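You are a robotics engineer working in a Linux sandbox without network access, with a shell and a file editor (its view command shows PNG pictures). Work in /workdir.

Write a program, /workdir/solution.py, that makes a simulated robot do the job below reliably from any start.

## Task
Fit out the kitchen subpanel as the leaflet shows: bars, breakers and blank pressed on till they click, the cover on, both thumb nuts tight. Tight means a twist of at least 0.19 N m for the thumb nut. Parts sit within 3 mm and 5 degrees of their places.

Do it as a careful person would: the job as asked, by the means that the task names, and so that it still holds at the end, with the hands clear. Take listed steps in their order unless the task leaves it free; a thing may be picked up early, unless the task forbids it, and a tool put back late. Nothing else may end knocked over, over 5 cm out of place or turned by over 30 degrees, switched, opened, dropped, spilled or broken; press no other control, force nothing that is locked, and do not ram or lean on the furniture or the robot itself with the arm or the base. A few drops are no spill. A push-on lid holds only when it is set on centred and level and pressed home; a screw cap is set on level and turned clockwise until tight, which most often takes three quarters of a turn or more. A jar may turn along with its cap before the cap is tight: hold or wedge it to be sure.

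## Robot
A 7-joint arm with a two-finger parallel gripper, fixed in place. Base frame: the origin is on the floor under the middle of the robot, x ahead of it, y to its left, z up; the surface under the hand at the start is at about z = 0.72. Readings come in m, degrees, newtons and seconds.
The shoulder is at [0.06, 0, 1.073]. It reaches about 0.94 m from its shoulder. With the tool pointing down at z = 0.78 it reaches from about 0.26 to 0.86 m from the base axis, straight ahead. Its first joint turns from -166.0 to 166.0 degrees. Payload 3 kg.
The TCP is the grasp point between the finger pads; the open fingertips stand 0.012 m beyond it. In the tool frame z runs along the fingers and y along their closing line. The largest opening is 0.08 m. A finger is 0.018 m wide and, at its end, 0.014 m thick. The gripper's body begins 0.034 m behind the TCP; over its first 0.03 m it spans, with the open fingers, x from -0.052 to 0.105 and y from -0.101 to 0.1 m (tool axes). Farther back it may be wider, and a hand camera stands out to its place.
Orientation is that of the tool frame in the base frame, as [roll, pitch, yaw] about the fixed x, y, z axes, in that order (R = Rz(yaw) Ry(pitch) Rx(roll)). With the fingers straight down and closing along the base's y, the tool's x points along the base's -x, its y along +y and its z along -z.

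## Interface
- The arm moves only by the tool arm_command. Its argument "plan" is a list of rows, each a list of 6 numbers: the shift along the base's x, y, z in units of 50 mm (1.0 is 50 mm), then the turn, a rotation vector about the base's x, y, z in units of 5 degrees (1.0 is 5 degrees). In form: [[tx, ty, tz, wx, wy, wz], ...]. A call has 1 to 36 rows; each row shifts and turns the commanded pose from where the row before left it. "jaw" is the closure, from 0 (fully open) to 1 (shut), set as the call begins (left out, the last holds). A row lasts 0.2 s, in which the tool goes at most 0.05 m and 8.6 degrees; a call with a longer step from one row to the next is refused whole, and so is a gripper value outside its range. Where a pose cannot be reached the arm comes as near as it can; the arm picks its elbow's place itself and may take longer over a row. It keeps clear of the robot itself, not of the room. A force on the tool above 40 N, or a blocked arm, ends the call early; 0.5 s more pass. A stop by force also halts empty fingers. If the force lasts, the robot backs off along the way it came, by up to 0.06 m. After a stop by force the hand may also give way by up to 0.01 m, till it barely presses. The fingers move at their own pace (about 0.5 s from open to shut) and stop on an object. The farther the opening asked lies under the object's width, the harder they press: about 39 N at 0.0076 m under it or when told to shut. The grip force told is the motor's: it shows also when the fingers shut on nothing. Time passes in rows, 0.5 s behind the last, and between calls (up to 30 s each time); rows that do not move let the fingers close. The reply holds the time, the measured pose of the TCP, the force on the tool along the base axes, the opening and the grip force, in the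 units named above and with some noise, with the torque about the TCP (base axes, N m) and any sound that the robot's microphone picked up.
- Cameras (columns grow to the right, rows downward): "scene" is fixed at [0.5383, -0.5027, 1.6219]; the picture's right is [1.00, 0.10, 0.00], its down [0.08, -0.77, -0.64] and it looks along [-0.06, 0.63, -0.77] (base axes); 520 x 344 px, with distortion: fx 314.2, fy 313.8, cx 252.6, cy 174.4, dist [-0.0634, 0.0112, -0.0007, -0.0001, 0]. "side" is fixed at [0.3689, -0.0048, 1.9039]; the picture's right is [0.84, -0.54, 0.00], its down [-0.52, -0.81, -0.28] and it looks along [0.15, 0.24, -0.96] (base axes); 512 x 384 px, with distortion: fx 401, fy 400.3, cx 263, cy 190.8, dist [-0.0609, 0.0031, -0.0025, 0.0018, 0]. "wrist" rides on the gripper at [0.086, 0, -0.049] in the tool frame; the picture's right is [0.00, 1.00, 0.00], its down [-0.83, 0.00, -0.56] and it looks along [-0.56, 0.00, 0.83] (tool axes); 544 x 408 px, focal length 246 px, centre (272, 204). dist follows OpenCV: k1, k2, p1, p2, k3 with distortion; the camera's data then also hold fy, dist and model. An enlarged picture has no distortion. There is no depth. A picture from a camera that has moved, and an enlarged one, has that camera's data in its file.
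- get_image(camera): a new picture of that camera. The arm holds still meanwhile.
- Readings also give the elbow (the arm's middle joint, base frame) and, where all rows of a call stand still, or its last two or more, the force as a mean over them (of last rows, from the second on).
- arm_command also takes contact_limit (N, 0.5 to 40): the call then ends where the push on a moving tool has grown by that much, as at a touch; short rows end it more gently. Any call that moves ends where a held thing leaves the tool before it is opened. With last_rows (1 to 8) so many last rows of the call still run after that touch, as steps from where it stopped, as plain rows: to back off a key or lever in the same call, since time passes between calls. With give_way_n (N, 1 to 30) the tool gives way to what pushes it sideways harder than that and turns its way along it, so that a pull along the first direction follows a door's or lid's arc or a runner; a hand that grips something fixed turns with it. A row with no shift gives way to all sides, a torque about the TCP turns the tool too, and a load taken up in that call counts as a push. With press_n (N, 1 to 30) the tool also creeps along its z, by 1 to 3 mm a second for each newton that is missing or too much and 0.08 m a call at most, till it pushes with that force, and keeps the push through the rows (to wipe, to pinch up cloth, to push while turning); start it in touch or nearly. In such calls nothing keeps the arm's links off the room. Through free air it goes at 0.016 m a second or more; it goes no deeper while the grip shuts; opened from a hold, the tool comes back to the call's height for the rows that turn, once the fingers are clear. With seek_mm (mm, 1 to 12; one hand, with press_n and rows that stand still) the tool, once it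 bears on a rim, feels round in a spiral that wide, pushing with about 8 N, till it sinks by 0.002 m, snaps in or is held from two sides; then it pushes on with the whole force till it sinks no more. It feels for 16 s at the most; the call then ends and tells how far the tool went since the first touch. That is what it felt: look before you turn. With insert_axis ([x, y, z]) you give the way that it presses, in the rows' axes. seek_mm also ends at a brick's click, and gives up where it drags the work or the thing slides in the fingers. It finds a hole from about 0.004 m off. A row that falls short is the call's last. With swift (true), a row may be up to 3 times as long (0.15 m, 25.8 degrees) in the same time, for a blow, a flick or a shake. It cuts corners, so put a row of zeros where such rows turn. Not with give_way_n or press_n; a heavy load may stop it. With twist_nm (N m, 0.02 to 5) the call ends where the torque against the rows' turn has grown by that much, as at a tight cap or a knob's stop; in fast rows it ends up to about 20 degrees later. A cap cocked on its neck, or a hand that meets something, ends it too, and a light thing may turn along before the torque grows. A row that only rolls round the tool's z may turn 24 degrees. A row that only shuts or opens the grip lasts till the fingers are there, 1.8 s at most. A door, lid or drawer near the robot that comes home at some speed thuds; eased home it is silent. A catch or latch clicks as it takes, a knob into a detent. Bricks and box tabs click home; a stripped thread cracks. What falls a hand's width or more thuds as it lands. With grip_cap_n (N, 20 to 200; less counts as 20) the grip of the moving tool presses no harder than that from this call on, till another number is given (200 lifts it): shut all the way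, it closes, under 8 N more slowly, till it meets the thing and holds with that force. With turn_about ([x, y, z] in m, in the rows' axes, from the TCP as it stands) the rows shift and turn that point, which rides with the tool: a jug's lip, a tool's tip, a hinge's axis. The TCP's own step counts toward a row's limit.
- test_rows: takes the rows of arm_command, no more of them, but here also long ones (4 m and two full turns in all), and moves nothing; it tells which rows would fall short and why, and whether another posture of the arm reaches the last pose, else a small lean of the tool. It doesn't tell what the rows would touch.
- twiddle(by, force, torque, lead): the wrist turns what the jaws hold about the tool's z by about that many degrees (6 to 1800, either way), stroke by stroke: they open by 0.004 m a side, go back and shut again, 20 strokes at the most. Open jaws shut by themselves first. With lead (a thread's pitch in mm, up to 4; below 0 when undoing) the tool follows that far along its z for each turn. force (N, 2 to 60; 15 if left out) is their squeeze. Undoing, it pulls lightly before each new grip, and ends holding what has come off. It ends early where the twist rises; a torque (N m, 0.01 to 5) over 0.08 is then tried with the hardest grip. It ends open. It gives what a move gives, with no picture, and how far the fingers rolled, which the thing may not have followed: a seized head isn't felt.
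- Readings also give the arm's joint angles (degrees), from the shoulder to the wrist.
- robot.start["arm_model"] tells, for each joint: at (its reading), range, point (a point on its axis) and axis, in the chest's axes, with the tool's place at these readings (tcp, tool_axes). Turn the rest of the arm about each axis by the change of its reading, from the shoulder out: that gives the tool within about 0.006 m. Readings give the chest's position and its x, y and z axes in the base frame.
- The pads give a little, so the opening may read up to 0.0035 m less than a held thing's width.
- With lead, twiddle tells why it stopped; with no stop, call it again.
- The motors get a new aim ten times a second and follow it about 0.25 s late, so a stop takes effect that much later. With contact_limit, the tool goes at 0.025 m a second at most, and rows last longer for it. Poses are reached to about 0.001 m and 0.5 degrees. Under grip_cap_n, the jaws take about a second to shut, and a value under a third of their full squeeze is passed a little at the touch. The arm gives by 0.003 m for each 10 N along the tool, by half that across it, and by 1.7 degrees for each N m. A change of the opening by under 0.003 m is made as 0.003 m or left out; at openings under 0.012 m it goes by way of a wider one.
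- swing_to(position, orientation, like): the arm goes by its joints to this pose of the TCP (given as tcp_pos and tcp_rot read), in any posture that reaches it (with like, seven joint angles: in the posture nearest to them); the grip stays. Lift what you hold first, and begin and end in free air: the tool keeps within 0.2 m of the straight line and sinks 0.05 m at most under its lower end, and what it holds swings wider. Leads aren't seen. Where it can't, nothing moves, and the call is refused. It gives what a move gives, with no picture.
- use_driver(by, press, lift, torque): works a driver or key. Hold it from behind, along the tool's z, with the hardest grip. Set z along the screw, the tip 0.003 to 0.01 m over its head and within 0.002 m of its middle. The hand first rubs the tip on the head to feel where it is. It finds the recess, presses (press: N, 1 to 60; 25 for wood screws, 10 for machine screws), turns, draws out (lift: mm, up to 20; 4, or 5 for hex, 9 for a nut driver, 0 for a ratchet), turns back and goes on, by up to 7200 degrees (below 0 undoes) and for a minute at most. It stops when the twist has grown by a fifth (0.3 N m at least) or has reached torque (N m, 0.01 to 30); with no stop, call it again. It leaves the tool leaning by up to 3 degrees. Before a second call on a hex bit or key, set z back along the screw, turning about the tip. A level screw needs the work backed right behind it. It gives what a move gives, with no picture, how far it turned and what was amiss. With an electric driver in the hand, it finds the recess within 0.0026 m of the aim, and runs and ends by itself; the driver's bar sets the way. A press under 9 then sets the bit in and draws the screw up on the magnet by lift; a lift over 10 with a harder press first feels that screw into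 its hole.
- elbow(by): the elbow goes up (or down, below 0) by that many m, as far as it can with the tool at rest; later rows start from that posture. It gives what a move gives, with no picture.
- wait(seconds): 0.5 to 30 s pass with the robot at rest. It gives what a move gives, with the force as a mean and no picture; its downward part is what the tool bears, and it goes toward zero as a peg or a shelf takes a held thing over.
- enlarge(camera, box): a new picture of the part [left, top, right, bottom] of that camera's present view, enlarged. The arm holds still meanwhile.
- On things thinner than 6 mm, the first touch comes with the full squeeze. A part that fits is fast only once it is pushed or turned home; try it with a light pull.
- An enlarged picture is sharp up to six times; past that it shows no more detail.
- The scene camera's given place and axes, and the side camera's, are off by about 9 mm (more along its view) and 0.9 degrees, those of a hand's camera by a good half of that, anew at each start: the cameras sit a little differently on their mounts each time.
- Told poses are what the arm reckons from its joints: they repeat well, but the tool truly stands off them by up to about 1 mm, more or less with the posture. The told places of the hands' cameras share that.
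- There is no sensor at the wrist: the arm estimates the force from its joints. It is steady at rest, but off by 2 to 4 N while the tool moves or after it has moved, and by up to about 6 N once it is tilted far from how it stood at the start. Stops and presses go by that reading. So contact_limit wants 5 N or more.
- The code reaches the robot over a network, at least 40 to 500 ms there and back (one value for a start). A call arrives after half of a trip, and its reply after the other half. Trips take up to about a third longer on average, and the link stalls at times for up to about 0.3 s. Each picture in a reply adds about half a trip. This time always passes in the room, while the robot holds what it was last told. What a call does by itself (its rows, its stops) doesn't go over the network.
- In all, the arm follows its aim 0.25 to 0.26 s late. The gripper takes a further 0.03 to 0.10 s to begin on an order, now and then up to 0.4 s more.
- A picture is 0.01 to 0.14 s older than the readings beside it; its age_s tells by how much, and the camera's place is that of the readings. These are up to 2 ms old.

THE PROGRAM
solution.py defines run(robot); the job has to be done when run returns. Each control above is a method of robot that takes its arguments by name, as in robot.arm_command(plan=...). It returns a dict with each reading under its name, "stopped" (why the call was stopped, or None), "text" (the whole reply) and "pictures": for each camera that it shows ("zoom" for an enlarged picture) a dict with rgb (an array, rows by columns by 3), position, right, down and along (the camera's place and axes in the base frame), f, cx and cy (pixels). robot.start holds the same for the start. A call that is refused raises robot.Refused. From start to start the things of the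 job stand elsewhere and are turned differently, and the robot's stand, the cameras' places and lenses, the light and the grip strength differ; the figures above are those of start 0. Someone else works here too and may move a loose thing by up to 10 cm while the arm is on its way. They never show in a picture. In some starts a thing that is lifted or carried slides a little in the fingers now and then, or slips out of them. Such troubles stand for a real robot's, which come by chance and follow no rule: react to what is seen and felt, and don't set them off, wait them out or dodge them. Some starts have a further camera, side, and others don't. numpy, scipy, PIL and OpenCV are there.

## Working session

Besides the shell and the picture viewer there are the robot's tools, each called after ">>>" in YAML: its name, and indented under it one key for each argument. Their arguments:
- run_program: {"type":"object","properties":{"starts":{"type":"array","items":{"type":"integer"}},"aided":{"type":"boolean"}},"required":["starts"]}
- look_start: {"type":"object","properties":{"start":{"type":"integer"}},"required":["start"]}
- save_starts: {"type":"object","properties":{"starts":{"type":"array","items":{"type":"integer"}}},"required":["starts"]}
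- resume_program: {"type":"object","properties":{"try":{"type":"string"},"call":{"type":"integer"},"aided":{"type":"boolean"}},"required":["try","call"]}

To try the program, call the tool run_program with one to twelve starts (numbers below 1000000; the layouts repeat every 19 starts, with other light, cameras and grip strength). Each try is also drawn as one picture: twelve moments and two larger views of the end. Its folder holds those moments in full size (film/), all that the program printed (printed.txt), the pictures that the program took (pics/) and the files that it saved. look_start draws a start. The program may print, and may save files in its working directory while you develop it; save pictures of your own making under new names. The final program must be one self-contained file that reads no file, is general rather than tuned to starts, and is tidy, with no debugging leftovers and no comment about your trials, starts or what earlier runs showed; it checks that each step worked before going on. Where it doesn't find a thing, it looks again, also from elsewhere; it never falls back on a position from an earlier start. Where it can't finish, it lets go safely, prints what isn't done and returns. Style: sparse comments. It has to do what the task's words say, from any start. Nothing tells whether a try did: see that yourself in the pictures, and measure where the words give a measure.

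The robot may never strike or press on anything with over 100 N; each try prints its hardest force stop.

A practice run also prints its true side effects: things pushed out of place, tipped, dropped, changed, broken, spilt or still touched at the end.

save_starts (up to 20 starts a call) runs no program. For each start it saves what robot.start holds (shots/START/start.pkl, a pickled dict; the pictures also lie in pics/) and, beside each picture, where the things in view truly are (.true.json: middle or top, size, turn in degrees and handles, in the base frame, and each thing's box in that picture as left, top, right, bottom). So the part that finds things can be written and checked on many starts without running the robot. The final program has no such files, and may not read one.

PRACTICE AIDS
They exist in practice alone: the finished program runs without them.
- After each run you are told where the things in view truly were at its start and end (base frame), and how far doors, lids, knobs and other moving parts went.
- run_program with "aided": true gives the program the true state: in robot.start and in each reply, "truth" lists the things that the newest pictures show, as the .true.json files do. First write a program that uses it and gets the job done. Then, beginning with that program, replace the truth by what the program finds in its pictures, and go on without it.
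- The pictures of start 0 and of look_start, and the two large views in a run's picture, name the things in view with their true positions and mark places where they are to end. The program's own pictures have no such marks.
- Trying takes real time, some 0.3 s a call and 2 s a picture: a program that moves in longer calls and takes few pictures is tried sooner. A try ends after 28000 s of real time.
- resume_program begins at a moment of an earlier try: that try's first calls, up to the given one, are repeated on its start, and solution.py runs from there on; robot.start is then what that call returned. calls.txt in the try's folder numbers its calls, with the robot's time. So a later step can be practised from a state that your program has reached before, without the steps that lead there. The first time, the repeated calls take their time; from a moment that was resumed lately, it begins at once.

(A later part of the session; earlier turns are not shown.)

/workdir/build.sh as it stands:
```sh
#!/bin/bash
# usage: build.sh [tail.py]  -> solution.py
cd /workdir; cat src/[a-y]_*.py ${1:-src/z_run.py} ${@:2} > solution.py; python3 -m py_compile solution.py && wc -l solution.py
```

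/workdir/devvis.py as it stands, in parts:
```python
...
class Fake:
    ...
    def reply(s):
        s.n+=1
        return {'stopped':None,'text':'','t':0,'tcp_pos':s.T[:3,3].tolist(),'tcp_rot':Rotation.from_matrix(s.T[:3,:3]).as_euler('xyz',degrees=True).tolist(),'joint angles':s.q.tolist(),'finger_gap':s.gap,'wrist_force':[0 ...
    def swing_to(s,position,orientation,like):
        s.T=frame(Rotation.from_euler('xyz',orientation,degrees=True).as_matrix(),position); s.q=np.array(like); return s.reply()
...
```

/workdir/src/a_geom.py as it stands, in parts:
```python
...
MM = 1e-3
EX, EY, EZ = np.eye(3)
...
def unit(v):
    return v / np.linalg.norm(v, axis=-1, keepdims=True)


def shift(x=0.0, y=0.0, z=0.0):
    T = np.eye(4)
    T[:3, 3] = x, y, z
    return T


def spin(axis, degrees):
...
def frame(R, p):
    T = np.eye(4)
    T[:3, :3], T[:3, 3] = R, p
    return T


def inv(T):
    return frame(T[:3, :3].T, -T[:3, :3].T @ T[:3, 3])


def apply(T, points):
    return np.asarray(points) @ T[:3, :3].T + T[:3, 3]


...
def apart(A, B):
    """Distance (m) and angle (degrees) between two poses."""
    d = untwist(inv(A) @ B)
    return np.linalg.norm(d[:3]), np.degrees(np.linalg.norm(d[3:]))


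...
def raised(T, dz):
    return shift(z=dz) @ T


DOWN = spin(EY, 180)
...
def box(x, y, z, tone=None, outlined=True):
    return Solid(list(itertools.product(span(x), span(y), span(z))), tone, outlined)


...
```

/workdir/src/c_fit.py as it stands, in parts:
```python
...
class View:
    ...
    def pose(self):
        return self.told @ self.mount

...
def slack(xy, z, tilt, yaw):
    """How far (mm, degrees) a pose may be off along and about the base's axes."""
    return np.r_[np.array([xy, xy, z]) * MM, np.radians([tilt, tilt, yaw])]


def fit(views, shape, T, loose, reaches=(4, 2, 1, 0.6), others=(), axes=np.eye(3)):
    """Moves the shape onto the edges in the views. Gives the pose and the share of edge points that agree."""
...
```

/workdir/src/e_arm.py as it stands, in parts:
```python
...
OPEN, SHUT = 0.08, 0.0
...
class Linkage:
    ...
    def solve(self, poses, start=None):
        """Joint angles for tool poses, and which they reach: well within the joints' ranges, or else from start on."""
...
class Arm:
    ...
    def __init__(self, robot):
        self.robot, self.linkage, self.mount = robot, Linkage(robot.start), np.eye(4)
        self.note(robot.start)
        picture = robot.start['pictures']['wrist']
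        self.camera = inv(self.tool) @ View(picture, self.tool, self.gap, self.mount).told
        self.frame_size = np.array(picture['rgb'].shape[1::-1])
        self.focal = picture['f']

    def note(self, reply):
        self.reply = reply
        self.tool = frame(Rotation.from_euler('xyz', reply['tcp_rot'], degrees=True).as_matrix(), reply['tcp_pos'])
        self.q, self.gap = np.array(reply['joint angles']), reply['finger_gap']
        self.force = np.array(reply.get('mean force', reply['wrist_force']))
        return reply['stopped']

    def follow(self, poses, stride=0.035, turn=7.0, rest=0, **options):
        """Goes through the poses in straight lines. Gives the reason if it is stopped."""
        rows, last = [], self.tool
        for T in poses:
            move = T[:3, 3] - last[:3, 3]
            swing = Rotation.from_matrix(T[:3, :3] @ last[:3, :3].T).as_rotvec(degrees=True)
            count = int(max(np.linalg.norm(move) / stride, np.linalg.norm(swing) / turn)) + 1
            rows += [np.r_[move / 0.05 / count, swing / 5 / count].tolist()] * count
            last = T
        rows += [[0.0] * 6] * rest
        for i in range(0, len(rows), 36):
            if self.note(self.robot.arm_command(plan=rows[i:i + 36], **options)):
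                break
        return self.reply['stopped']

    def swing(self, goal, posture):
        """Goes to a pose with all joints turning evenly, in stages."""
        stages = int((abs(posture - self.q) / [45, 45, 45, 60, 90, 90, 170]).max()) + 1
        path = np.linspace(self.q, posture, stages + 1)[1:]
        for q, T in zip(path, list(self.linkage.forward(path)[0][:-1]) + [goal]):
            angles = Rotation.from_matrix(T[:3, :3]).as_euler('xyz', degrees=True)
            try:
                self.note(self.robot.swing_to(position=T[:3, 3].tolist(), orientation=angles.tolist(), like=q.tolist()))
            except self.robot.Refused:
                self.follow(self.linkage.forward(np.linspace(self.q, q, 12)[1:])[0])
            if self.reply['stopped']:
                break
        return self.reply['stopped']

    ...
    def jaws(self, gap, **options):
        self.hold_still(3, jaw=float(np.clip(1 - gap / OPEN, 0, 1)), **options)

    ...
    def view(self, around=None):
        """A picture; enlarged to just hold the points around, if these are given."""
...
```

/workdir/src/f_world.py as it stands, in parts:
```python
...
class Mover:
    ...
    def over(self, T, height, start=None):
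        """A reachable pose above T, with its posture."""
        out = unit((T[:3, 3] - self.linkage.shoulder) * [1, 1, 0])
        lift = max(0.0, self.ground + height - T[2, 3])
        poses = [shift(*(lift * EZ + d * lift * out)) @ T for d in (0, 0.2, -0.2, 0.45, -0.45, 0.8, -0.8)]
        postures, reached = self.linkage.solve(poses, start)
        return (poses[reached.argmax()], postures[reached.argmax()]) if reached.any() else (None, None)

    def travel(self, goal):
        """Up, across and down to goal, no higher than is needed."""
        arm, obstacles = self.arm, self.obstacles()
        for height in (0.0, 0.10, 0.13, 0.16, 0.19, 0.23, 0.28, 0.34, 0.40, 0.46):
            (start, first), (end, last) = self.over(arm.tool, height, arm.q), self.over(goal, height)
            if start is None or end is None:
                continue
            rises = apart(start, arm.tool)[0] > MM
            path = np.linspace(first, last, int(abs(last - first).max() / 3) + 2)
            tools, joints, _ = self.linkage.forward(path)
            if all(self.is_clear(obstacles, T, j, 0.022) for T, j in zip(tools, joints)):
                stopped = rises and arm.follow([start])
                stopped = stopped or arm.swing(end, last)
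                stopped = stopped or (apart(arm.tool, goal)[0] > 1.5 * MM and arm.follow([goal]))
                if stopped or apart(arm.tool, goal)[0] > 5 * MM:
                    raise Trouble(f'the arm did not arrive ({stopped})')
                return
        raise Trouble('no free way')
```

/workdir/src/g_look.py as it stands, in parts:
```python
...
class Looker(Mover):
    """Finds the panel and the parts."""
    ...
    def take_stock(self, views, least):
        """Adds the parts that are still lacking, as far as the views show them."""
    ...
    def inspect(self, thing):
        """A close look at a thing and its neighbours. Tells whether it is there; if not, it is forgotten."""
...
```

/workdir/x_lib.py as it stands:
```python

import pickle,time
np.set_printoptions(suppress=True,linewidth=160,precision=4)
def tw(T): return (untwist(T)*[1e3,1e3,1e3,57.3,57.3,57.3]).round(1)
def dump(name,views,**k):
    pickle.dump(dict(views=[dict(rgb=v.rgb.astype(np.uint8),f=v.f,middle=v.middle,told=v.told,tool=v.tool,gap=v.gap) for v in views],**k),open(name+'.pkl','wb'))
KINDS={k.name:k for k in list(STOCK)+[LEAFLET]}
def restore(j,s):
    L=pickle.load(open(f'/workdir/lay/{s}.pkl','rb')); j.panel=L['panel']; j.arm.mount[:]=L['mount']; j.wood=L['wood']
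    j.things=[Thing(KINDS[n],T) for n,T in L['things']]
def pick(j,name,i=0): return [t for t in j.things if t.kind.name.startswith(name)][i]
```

View /workdir/v/a.png

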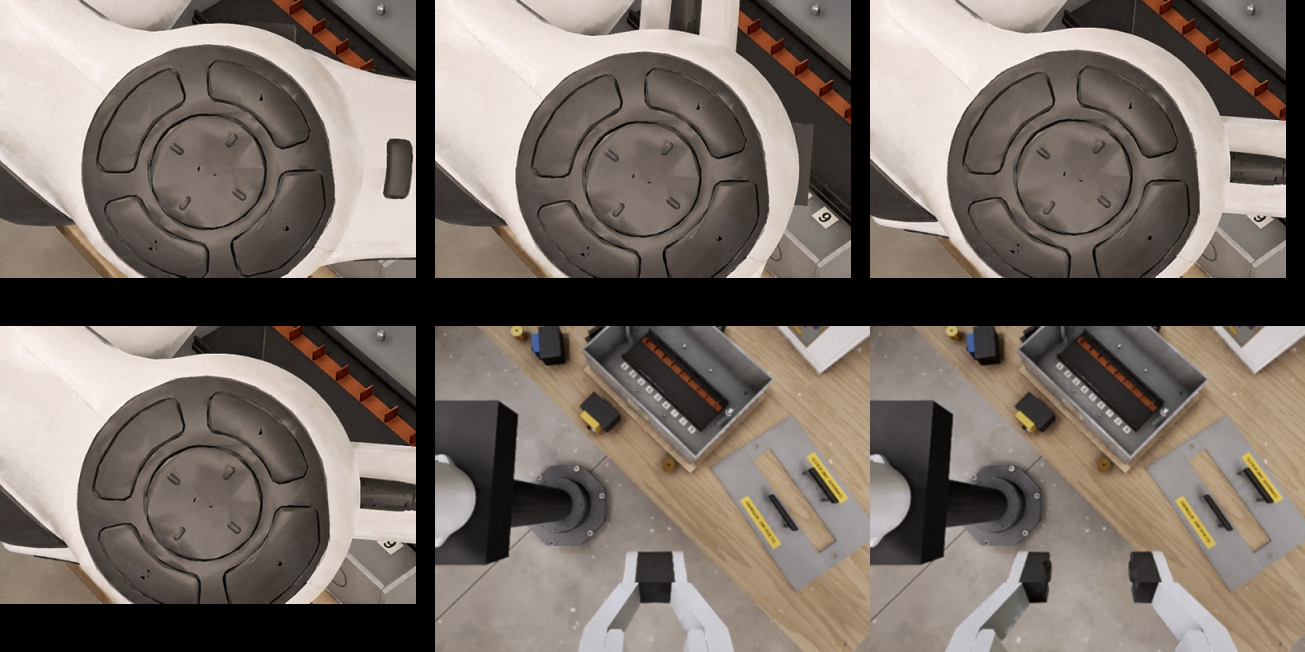

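```bash
cd /workdir && python3 - <<'E'
p='src/e_arm.py'; s=open(p).read()
s=s.replace("        self.note(robot.start)\n","        self.note(robot.start)\n        self.aim = self.tool\n")
s=s.replace("        return reply['stopped']\n\n    def follow","        if reply['stopped']:\n            self.aim = self.tool\n        return reply['stopped']\n\n    def follow")
s=s.replace("rows, last = [], self.tool\n","rows = []\n").replace("move = T[:3, 3] - last[:3, 3]","move = T[:3, 3] - self.aim[:3, 3]").replace("@ last[:3, :3].T","@ self.aim[:3, :3].T").replace("            last = T\n","            self.aim = T\n")
s=s.replace("            try:\n                self.note(self.robot.swing_to(position=T[:3, 3].tolist(), orientation=angles.tolist(), like=q.tolist()))\n","            try:\n                reply = self.robot.swing_to(position=T[:3, 3].tolist(), orientation=angles.tolist(), like=q.tolist())\n                self.aim = T\n                self.note(reply)\n")
open(p,'w').write(s)
p='src/f_world.py'; s=open(p).read()
s=s.replace("self.over(arm.tool, height, arm.q)","self.over(arm.aim, height, arm.q)").replace("apart(start, arm.tool)[0] > MM","apart(start, arm.aim)[0] > MM").replace("(apart(arm.tool, goal)[0] > 1.5 * MM and","(apart(end, goal)[0] > 0.1 * MM and")
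open(p,'w').write(s)
E
cat > x_bar.py <<'E'
def run(robot):
    j=Looker(robot); restore(j,0); a=j.arm; V=[]
    def say(tag,fitit=False):
        o=''
        if fitit:
            v=a.view(apply(F,box(70,30,(0,25)).corners)); V.append(v)
            c=[fit([v],b.kind.shape,F@shift(y=dy*MM)@spin(EX,-r)@inv(F)@T0,slack(4,2,8,2),(2,1,.6)) for r in range(0,101,12) for dy in (-6,0,6)]
            U,ag=max(c,key=lambda f:f[1]); o=f"ag {ag:.2f} tilt {np.degrees(np.arccos(U[2,2])):.0f} edge {(apply(inv(F)@U,[0,low*.00775,0])*1e3).round(1)}"
        print(' ',tag,((apply(inv(F),a.tool[:3,3])+[0,0,-.012])*1e3).round(1),((apply(inv(F),a.aim[:3,3])+[0,0,-.012])*1e3).round(1),(np.array(a.reply['wrist_force'])@F[:3,:3]).round(1),o)
    b=pick(j,'neutral')
    for zc,press in ((7,1.0),(9,1.0),(11,1.0),(13,1.0),(5,.7),(9,2.0)):
        j.inspect(b); print('zc',zc,press,'tilt',np.degrees(np.arccos(b.pose[2,2])).round())
        a.jaws(SHUT)
        def tool(y,z,sgn): return F@shift(0,(y+9)*MM,(z+12)*MM)@spin(EZ,90*sgn)@DOWN
        if b.pose[2,2]>.9:
            F=F.copy(); F[:2,3]=b.pose[:2,3]
            j.travel(tool(14,70,sgn)); a.follow([tool(14,17,sgn)]); a.follow([tool(-12,17,sgn)],stride=.003); a.follow([tool(-12,60,sgn)])
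            j.things.remove(b); j.take_stock([j.view()],.5); b=pick(j,'neutral'); j.inspect(b); print('  pushed: tilt',np.degrees(np.arccos(b.pose[2,2])).round(),apply(inv(F),b.centre))
            if b.pose[2,2]>.9: b=pick(j,'ground'); j.inspect(b)
            if b.pose[2,2]>.9: break
        out=unit(-b.pose[:3,2]*[1,1,0]); low=min((-1,1),key=lambda s:apply(b.pose,[0,s*.00775,0])[2])
        o=apply(b.pose,[0,low*.00775,0]); o[2]=j.ground; T0=b.pose
        F=frame(np.c_[np.cross(out,EZ),out,EZ],o)
        sgn=min((1,-1),key=lambda s:(not j.linkage.solve(tool(0,20,s))[1][0],abs(j.linkage.solve(tool(0,20,s))[0][0][6]+45)))
        j.travel(tool(-zc,60,sgn))
        a.follow([tool(-zc,22,sgn)],rest=2); say('near')
        a.follow([tool(-zc,14.5,sgn)],stride=.002,rest=2); say('press')
        dz=apply(inv(F),a.tool[:3,3])[2]*1e3-12-15.5
        def edge(al):
            c,s=np.cos(al),np.sin(al); z=min(zc,9); y=15.5*s-z*c-(zc-z); h=15.5*c+z*s
            if zc>9 and al>0:
                al0=np.arcsin(min(1,1.95/(zc-9)))
                if al>al0:
                    z=9+(zc-9)*np.cos(al0); y,h=13.55*s-z*c,13.55*c+z*s
            return y,h
        for a0,a1 in ((0,30),(30,50),(50,72)):
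            pts=[tool(edge(al)[0],edge(al)[1]+dz-press*min(1,1.6-al),sgn) for al in np.radians(np.linspace(a0,a1,6)[1:])]
            a.follow(pts,rest=2); say(f'arc{a1}',True)
        a.follow([shift(*(out*.004))@a.aim,raised(shift(*(out*.004))@a.aim,.06)],stride=.01); say('end',True)
        j.things.remove(b); n=b.kind.name; j.take_stock([j.view()],.5); b=pick(j,n)
        dump('bar',V)
E
./build.sh x_lib.py x_bar.py
```

```text
1114 solution.py
```

>>> run_program:
  starts: [0]

```text
start 0: the program ran to its end; ended at 121 s after 91 calls; force stops 0; side effects: none; picture: runs/013_start0/film.png
truly, at the start (base frame, m): subpanel cover middle [0.798, 0.002, 0.737], turned -57.0 degrees; neutral bar middle [0.277, 0.646, 0.728], turned -178.0 degrees; ground bar middle [0.174, 0.471, 0.728], turned -140.0 degrees; double breaker middle [0.545, 0.647, 0.745], turned -55.0 degrees; red breaker middle [0.62, 0.386, 0.754], turned 37.0 degrees; blue breaker middle [0.455, 0.519, 0.732], turned 157.0 degrees; yellow breaker middle [0.375, 0.183, 0.732], turned -106.0 degrees; yellow breaker middle [0.573, 0.489, 0.732], turned 165.0 degrees; red breaker middle [0.133, 0.593, 0.732], turned 142.0 degrees; blue breaker middle [0.256, 0.349, 0.732], turned -147.0 degrees; thumb nut middle [0.188, 0.385, 0.728], turned 110.0 degrees; thumb nut middle [0.53, 0.075, 0.728], turned -146.0 degrees; filler blank middle [0.368, 0.381, 0.732], turned 126.0 degrees
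truly, at the end (base frame, m): subpanel cover middle [0.798, 0.002, 0.737], turned -57.0 degrees; neutral bar middle [0.278, 0.647, 0.728], turned -178.0 degrees; ground bar middle [0.174, 0.471, 0.728], turned -140.0 degrees; double breaker middle [0.545, 0.647, 0.745], turned -55.0 degrees; red breaker middle [0.62, 0.386, 0.754], turned 37.0 degrees; blue breaker middle [0.455, 0.519, 0.732], turned 157.0 degrees; yellow breaker middle [0.375, 0.183, 0.732], turned -106.0 degrees; yellow breaker middle [0.573, 0.489, 0.732], turned 165.0 degrees; red breaker middle [0.133, 0.593, 0.732], turned 142.0 degrees; blue breaker middle [0.256, 0.349, 0.732], turned -147.0 degrees; thumb nut middle [0.188, 0.385, 0.728], turned 110.0 degrees; thumb nut middle [0.53, 0.075, 0.728], turned -146.0 degrees; filler blank middle [0.368, 0.381, 0.732], turned 126.0 degrees
ss [-0.2 -0.5 17.4] [ 0.   0.  14.5] [0.2 0.1 6. ] 
  arc30 [-0.2  8.8 18.6] [ 0.   9.  18.8] [-0.6 -1.7  0.2] ag 0.92 tilt 100 edge [-0.6  1.1  0.3]
  arc50 [-0.3 14.5 18.3] [ 0.  15.1 18. ] [-0.4 -2.3  0.5] ag 0.92 tilt 100 edge [-0.4  0.6  0.3]
  arc72 [ 0.3 20.6 14.8] [ 0.  21.  14.9] [-0.3 -1.6  1.2] ag 0.96 tilt 99 edge [-0.3  0.5  0.2]
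  end [ 0.4 24.7 75. ] [ 0.  25.  74.9] [-0.7 -0.8 -0.5] ag 0.97 tilt 100 edge [-0.6  0.7  0.3]
zc 11 1.0 tilt 100.0
  near [ 0.2 -2.  22.1] [ 0. -2. 22.] [-0.3 -0.1 -0.5] 
  press [ 0.3 -2.6 17.2] [ 0.  -2.  14.5] [-0.1  1.6  5.7] 
  arc30 [-0.2  7.2 18.7] [ 0.   7.  18.6] [-0.7 -1.1 -0.1] ag 0.87 tilt 100 edge [0.1 0.6 0.4]
  arc50 [-0.2 13.  17.9] [ 0.  13.1 17.8] [-1.2 -1.6 -0.2] ag 0.55 tilt 99 edge [0.2 0.3 1.2]
  arc72 [ 0.  18.9 14.8] [ 0.  19.  14.7] [-0.9 -1.2 -0.6] ag 0.65 tilt 99 edge [0.4 0.  1.1]
  end [ 0.6 22.5 75.1] [ 0.  23.  74.7] [-0.5  0.  -0.3] ag 0.97 tilt 100 edge [0.1 0.5 0.3]
zc 13 1.0 tilt 100.0
  near [ 0. -4. 22.] [ 0. -4. 22.] [-1.2 -0.5  1.1] 
  press [-0.3 -4.9 17.2] [ 0.  -4.  14.5] [-0.5  1.2  6.1] 
  arc30 [-0.   4.9 18.5] [ 0.   5.  18.7] [-1.  -1.6  1.3] ag 0.87 tilt 99 edge [-0.2  0.5  0.3]
  arc50 [ 0.1 11.7 19.1] [ 0.  11.3 19.2] [-0.7 -0.9  1.3] ag 0.94 tilt 100 edge [-0.6  0.2  0.5]
  arc72 [-0.6 18.4 17.4] [ 0.  18.  17.4] [-0.3 -0.5  0.9] ag 0.62 tilt 87 edge [-0.1 -1.1  1.1]
  end [-1.3 22.7 77.2] [ 0.  22.  77.4] [-0.5  0.1 -0.6] ag 0.95 tilt 100 edge [-0.2  0.1  0.2]
zc 5 0.7 tilt 100.0
  near [ 0.1  4.1 22.6] [ 0.  4. 22.] [-0.6 -1.2 -0.2] 
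  press [-0.1  3.8 17.3] [ 0.   4.  14.5] [0.4 1.1 5.7] 
  arc30 [-0.3 11.9 16.9] [ 0.  12.4 17. ] [-0.2 -0.9 -0.5] ag 0.91 tilt 100 edge [-0.2  0.   0.2]
  arc50 [-0.2 17.3 14.7] [ 0.  17.7 15.1] [-0.7 -1.4 -0.1] ag 0.93 tilt 99 edge [-0.1 -0.   0.1]
  arc72 [-0.  22.  10.8] [ 0.  22.2 11.1] [-0.5 -0.9 -0.3] ag 0.95 tilt 99 edge [0.  0.1 0.2]
  end [ 0.2 26.8 71.3] [ 0.  26.2 71.1] [-1.  -0.2 -0.4] ag 0.99 tilt 100 edge [0.  0.2 0.3]
zc 9 2.0 tilt 100.0
  near [ 0.4  0.1 22.2] [ 0.  0. 22.] [ 0.1  0.2 -0.2] 
  press [ 0.2 -0.6 17.3] [ 0.   0.  14.5] [0.8 2.5 5.6] 
  arc30 [-0.1  9.2 17.6] [-0.   9.  17.7] [-0.4  0.2 -0.5] ag 0.89 tilt 99 edge [0.2 0.5 0.3]
  arc50 [-0.5 15.  17. ] [-0.  15.1 17.2] [-0.9  0.3 -0.2] ag 0.92 tilt 100 edge [0.3 0.5 0.2]
  arc72 [-0.1 20.7 14.4] [ 0.  21.  14.5] [-1.5  0.5  0.6] ag 0.94 tilt 100 edge [0.2 0.5 0.1]
  end [ 0.1 25.4 74.2] [ 0.  25.  74.5] [ 0.5 -0.  -0.3] ag 0.97 tilt 99 edge [0.4 0.8 0.2]
```

```bash
cd /workdir; ls; wc -l src/*.py x_*.py; cat build.sh; cat src/a_geom.py src/b_models.py
```

```text
__pycache__
a.txt
b.txt
build.sh
cal0.pkl
devlib.py
devvis.py
dims.py
dims2.py
exp1.py
exp2.py
exp3.py
exp4.py
lay
mont.py
pics
runs
shots
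show.py
showv.py
solution.py
src
start0
t_bar.py
t_seek.py
tri.py
tri2.py
v
x_bar.py
x_lib.py
x_survey.py
  206 src/a_geom.py
   95 src/b_models.py
  158 src/c_fit.py
  197 src/d_seek.py
  140 src/e_arm.py
   96 src/f_world.py
  170 src/g_look.py
   41 x_bar.py
   11 x_lib.py
   20 x_survey.py
 1134 total
#!/bin/bash
# usage: build.sh [tail.py]  -> solution.py
cd /workdir; cat src/[a-y]_*.py ${1:-src/z_run.py} ${@:2} > solution.py; python3 -m py_compile solution.py && wc -l solution.py
import contextlib
import functools
import itertools

import cv2
import numpy as np
from scipy.spatial import ConvexHull, cKDTree
from scipy.spatial.transform import Rotation

MM = 1e-3
EX, EY, EZ = np.eye(3)


# ---------------------------------------------------------------- poses

def unit(v):
    return v / np.linalg.norm(v, axis=-1, keepdims=True)


def shift(x=0.0, y=0.0, z=0.0):
    T = np.eye(4)
    T[:3, 3] = x, y, z
    return T


def spin(axis, degrees):
    x, y, z = axis
    K = np.array([[0, -z, y], [z, 0, -x], [-y, x, 0]])
    a = np.radians(degrees)
    T = np.eye(4)
    T[:3, :3] += np.sin(a) * K + (1 - np.cos(a)) * K @ K
    return T


def frame(R, p):
    T = np.eye(4)
    T[:3, :3], T[:3, 3] = R, p
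    return T


def inv(T):
    return frame(T[:3, :3].T, -T[:3, :3].T @ T[:3, 3])


def apply(T, points):
    return np.asarray(points) @ T[:3, :3].T + T[:3, 3]


def twist(v):
    return frame(Rotation.from_rotvec(v[3:]).as_matrix(), v[:3])


def untwist(T):
    return np.r_[T[:3, 3], Rotation.from_matrix(T[:3, :3]).as_rotvec()]


def apart(A, B):
    """Distance (m) and angle (degrees) between two poses."""
    d = untwist(inv(A) @ B)
    return np.linalg.norm(d[:3]), np.degrees(np.linalg.norm(d[3:]))


def heading(v):
    return np.degrees(np.arctan2(v[1], v[0]))


def wrap(degrees, period=360):
    return (degrees + period / 2) % period - period / 2


def raised(T, dz):
    return shift(z=dz) @ T


DOWN = spin(EY, 180)


# ---------------------------------------------------------------- shapes

class Solid:
    """A convex body; its corners are given in mm."""

    def __init__(self, corners, tone=None, outlined=True):
        self.corners = np.array(corners, float) * MM
        self.tone, self.outlined = tone, outlined
        planes = ConvexHull(self.corners).equations
        self.planes = planes[np.sort(np.unique(planes.round(5) + 0.0, axis=0, return_index=True)[1])]
        self.touch = abs(self.corners @ self.planes[:, :3].T + self.planes[:, 3]) < 1e-6
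        self.lo, self.hi = self.corners.min(0), self.corners.max(0)

    def edges(self):
        for i, j in itertools.combinations(range(len(self.corners)), 2):
            faces = np.flatnonzero(self.touch[i] & self.touch[j])
            if len(faces) == 2:
                yield self.corners[i], self.corners[j], *self.planes[faces, :3]

    def surface(self, spacing):
        """Points spread over the faces, with their normals."""
        for plane, on in zip(self.planes, self.touch.T):
            face, n = self.corners[on], plane[:3]
            u = unit(np.cross(n, np.eye(3)[np.argmin(abs(n))]))
            axes = np.array([u, np.cross(n, u)])
            flat = face @ axes.T
            grids = []
            for lo, hi in zip(flat.min(0), flat.max(0)):
                count = max(1, round((hi - lo) / spacing))
                grids.append(lo + (np.arange(count) + 0.5) * (hi - lo) / count)
            if np.ptp(flat, axis=0).min() > 2.5 * MM:
                points = np.array(list(itertools.product(*grids))) @ axes - plane[3] * n
                for p in points[self.depth(points) < 1e-6]:
                    yield p, n

    def depth(self, points):
        """Roughly the distance from the body; negative inside."""
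        return (points @ self.planes[:, :3].T + self.planes[:, 3]).max(-1)

    def hides(self, points, eye, grow):
        height = points @ self.planes[:, :3].T + self.planes[:, 3] - grow
        rate = (eye - points) @ self.planes[:, :3].T
        t = -height / np.where(abs(rate) < 1e-12, 1e-12, rate)
        entry = np.where(rate < 0, t, 0).max(-1).clip(0)
        leave = np.where(rate >= 0, t, 1).min(-1).clip(None, 1)
        return entry < leave


def span(v):
    return (-v, v) if np.isscalar(v) else v


def box(x, y, z, tone=None, outlined=True):
    return Solid(list(itertools.product(span(x), span(y), span(z))), tone, outlined)


def taper(levels, tone=None, outlined=True):
    """A body through rectangles (x, y, z) stacked along z."""
    return Solid([(a, b, z) for x, y, z in levels for a in span(x) for b in span(y)], tone, outlined)


def circle(x, y, z, radius, sides=12):
    a = np.arange(sides) * 2 * np.pi / sides
    return np.c_[x + radius * np.cos(a), y + radius * np.sin(a), np.full(sides, z)]


def prism(x, y, z, radius, tone=None, outlined=True, sides=12):
    return Solid(np.vstack([circle(x, y, h, radius, sides) for h in z]), tone, outlined)


def rectangle(x, y, z):
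    (x0, x1), (y0, y1) = span(x), span(y)
    return np.array([[x0, y0, z], [x1, y0, z], [x1, y1, z], [x0, y1, z]])


class Shape:
    """Solids and flat outlines (mm, anticlockwise seen from outside), sampled for fitting to pictures."""

    def __init__(self, solids, marks=(), step=2.0, patch=8.0):
        self.solids = solids
        lines = [e for s in solids if s.outlined for e in s.edges()]
        for mark in marks:
            mark = np.array(mark, float) * MM
            n = unit(np.cross(mark[1] - mark[0], mark[2] - mark[1]))
            lines += [(a, b, n, -n) for a, b in zip(mark, np.roll(mark, -1, 0))]
        rows = [np.zeros((0, 12))]
        for a, b, n1, n2 in lines:
            count = max(1, round(np.linalg.norm(b - a) / (step * MM)))
            t = (np.arange(count)[:, None] + 0.5) / count
            rows.append(np.c_[a + t * (b - a), np.tile(np.r_[unit(b - a), n1, n2], (count, 1))])
        self.points, self.tangents, self.left, self.right = np.hsplit(np.vstack(rows), 4)
        self.is_mark = (self.left * self.right).sum(1) < -0.999
        spots = [(p, n, s.tone) for s in solids if s.tone is not None for p, n in s.surface(patch * MM)]
        self.spots, self.normals, self.tones = (np.array([s[i] for s in spots]) for i in range(3))
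        self.corners = np.vstack([s.corners for s in solids])
        self.lo, self.hi = self.corners.min(0), self.corners.max(0)
        self.centre = (self.lo + self.hi) / 2
        self.radius = np.linalg.norm(self.hi - self.lo) / 2

    def cloud(self):
        """Points all over the shape, for keeping clear of it."""
        points = [p for s in self.solids for p, _ in s.surface(12 * MM)]
        for a, b, *_ in (e for s in self.solids for e in s.edges()):
            points += list(np.linspace(a, b, int(np.linalg.norm(b - a) / (6 * MM)) + 2))
        return np.unique(np.round(points, 4), axis=0)

    def distance(self, points, most):
        """Roughly how near the points come, up to most."""
        points = points[((points > self.lo - most) & (points < self.hi + most)).all(1)]
        return min(most, self.depth(points).min()) if len(points) else most

    def hides(self, points, eye, grow=-0.2 * MM):
        hidden = np.zeros(len(points), bool)
        for solid in self.solids:
            hidden |= solid.hides(points, eye, grow)
        return hidden

    def depth(self, points):
        return np.min([s.depth(points) for s in self.solids], 0)

    def outline(self, eye):
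        """Which edge points can be seen from eye."""
        ray = unit(eye - self.points)
        a, b = (ray * self.left).sum(1), (ray * self.right).sum(1)
        sharp = (self.left * self.right).sum(1) < 0.3
        shown = np.where(self.is_mark, a > 0.15, (a * b < 0) | (sharp & (np.minimum(a, b) > 0.15)))
        index = np.flatnonzero(shown)
        return index[~self.hides(self.points[index], eye)]


# ---------------------------------------------------------------- the things, in mm

WOOD, DARK, RED, BLUE, GREEN, YELLOW, COPPER, BRASS, WHITE, GREY, DULL = range(11)
PITCH, FLOOR, BED, RIM, SHEET, STUD, PINS = 25.8, 13.5, 18.5, 66.0, 2.0, 138.0, 72.0
BENCH = np.array([[-0.65, -0.22], [0.65, 0.51]])
UPRIGHT = np.eye(4)


class Kind:
    """A sort of part: its shape, the tone to seek it by and the ways it can lie."""

    def __init__(self, name, shape, tone, rests, period=360, blur=6.0, bulk=None):
        self.name, self.shape, self.tone, self.period, self.blur = name, shape, tone, period, blur * MM
        self.bulk = Shape(bulk, step=5) if bulk else shape
        self.rests = [raised(R, -apply(R, shape.corners)[:, 2].min()) for R in rests]


def breaker(name, tone, half):
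    nose = taper([(half, 22, 44), (half, 22, 58.5), (half - 1.4, 20.6, 60)], tone)
    toggle = box(half - 7.9, (-7.6, -1.4), (59, 68.4), DARK)
    screws = [circle(x, -30.3, 46.3, 3.2) for x in ([0] if half < 20 else [-PITCH / 2, PITCH / 2])]
    shape = Shape([box(half - 0.1, 37.8, (0.1, 45.4), DARK), nose, toggle], screws, step=1.5, patch=7)
    rests = [UPRIGHT, spin(EY, 90), spin(EY, -90)]
    return Kind(name, shape, tone, rests)


def bar(name, base, metal, tone):
    marks = [circle(x, 0, 0, 3.6)[::-1] for x in (-40, 40)]
    for x in np.arange(-4, 5) * 11:
        hole = circle(x, 14, 5.8, 1.9, 8)[:, [0, 2, 1]]
        marks += [hole[::-1], hole * [1, -1, 1], circle(x, 0, 22, 3.2, 8)]
    shape = Shape([box(54.8, 7.75, (0, 9), base), box(51.7, 5.8, (8, 20.7), metal)], marks, step=1.5, patch=7)
    return Kind(name, shape, tone, [UPRIGHT, spin(EX, 99.6)], blur=4)


def cover():
    sheet = [box(155, y, (0, SHEET), GREY, False) for y in ((-110, -23.8), (23.8, 110))]
    sheet += [box(x, 23.8, (0, SHEET), GREY, False) for x in ((-155, -117.3), (117.3, 155))]
    labels = [box(60, (y - 6.5, y + 6.5), (1, SHEET + 0.3), YELLOW) for y in (-84.6, 84.6)]
    handles = [box(40.9, (y - 4.3, y + 4.3), (23, 35.2), DARK) for y in (-50, 50)]
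    posts = [prism(x, y, (1, 24), 4, outlined=False, sides=6) for x in (-34, 34) for y in (-50, 50)]
    marks = [rectangle(154.8, 109.8, SHEET), rectangle(117.3, 23.8, SHEET)]
    marks += [circle(x, 0, SHEET, 4) for x in (-STUD, STUD)]
    return Kind('cover', Shape(sheet + labels + handles + posts, marks, step=3, patch=16), YELLOW, [UPRIGHT], 180)


def panel():
    walls = [box(155, y, (FLOOR, RIM), DULL, False) for y in ((-110, -106), (106, 110))]
    walls += [box(x, 110, (FLOOR, RIM), DULL, False) for x in ((-155, -151), (151, 155))]
    floor = [box(167, 122, (0, 9), None, False), box(155, 110, (9, FLOOR), DULL, False)]
    bed = [box(121.2, 43.7, (FLOOR, BED), DARK, False), box(116.3, (13.6, 26.4), (BED - 1, BED + 0.8), COPPER, False)]
    rails = [box(121.2, y, (FLOOR, 22.5), None, False) for y in ((-43.7, -39.5), (39.5, 43.7))]
    slots = np.arange(-4, 5) * PITCH
    stabs = [box((x - 0.6, x + 0.6), (13.5, 26.5), (BED, 28), None, False) for x in slots]
    labels = [box((x - 7.1, x + 7.1), (-58.1, -43.9), (FLOOR - 1, FLOOR + 0.25), WHITE, False) for x in slots]
    posts = [prism(x, 0, (FLOOR, RIM - 1), 7) for x in (-STUD, STUD)]
    studs = [prism(x, 0, (RIM - 2, 78), 2.9) for x in (-STUD, STUD)]
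    pins = [prism(x, y, (FLOOR, 20.3), 3, sides=8) for x in (-40, 40) for y in (-PINS, PINS)]
    marks = [rectangle(154.9, 109.9, RIM), rectangle(151, 106, RIM), rectangle(116.3, (13.6, 26.4), BED + 0.8)]
    marks += [rectangle((x - 7.1, x + 7.1), (-58.1, -43.9), FLOOR + 0.25) for x in slots]
    solids = walls + floor + bed + rails + stabs + labels + posts + studs + pins
    bulk = walls + floor + [box(121.2, 43.7, (FLOOR, BED))] + [box((x - 7, x + 7), 7, (0, 78.5)) for x in (-STUD, STUD)]
    return Kind('panel', Shape(solids, marks, step=3, patch=22), COPPER, [UPRIGHT], blur=45, bulk=bulk)


def leaflet():
    face = [(x, y, z) for x in (-210, 210) for y, z in ((0, 0), (143, 265), (147, 263), (5, 0))]
    prop = [(x, y, z) for x in (-205, 205) for y, z in ((6, 0), (100, 172), (185, 0))]
    return Kind('leaflet', Shape([Solid(face, WHITE), Solid(prop, None, False)], step=8, patch=40), WHITE, [UPRIGHT], blur=60)


PANEL, LEAFLET, COVER = panel(), leaflet(), cover()
GROUND_BAR, NEUTRAL_BAR = bar('ground bar', GREEN, COPPER, GREEN), bar('neutral bar', GREY, DULL, GREY)
DOUBLE = breaker('double breaker', GREEN, 25.3)
RED_BREAKER, BLUE_BREAKER, YELLOW_BREAKER = (
    breaker(name + ' breaker', tone, 12.4) for name, tone in (('red', RED), ('blue', BLUE), ('yellow', YELLOW)))
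NUT = Kind('thumb nut', Shape([prism(0, 0, (0, 16), 13.5, BRASS)], [circle(0, 0, 16, 3.2)], step=1.2, patch=5),
           BRASS, [UPRIGHT], 30)
BLANK = Kind('blank', Shape([box(10.8, 22.4, (0, 4.5), DARK), box(11.8, 27.8, (4, 6.5), DARK),
                             box(4.9, 16.7, (6, 23.3), DARK)], step=1.2, patch=6), DARK, [UPRIGHT], 180)
BARS, BREAKERS = (GROUND_BAR, NEUTRAL_BAR), (DOUBLE, RED_BREAKER, BLUE_BREAKER, YELLOW_BREAKER)
STOCK = {COVER: 1, DOUBLE: 1, RED_BREAKER: 2, BLUE_BREAKER: 2, YELLOW_BREAKER: 2, GROUND_BAR: 1, NUT: 2,
         NEUTRAL_BAR: 1, BLANK: 1}

STAND = Shape([box((-50, 195), 185, (690, 760)), prism(60, 0, (750, 1150), 105, sides=8)], step=50)
FINGER = Shape([box(9.5, (0, 14.5), (-8, 12)), taper([(10, (4, 16), -8), (11, (8, 27), -24), (11, (0, 27), -40)])])
PALM = Shape([taper([(23, 102, -34), (33, 104, -50), (33, 104, -100)]), box((-54, -25), 17, (-80, -36)),
              Solid([(x, y, z) for x, z in ((97, -41), (113, -65), (92, -81), (25, -85), (25, -55)) for y in (-15, 15)]),
              prism(0, 0, (-170, -100), 48, sides=8), box(35, (0, 96), (-150, -100))], step=50)


def fingers(tool, gap):
    return [(FINGER, tool @ spin(EZ, a) @ shift(y=gap / 2)) for a in (0, 180)]
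```

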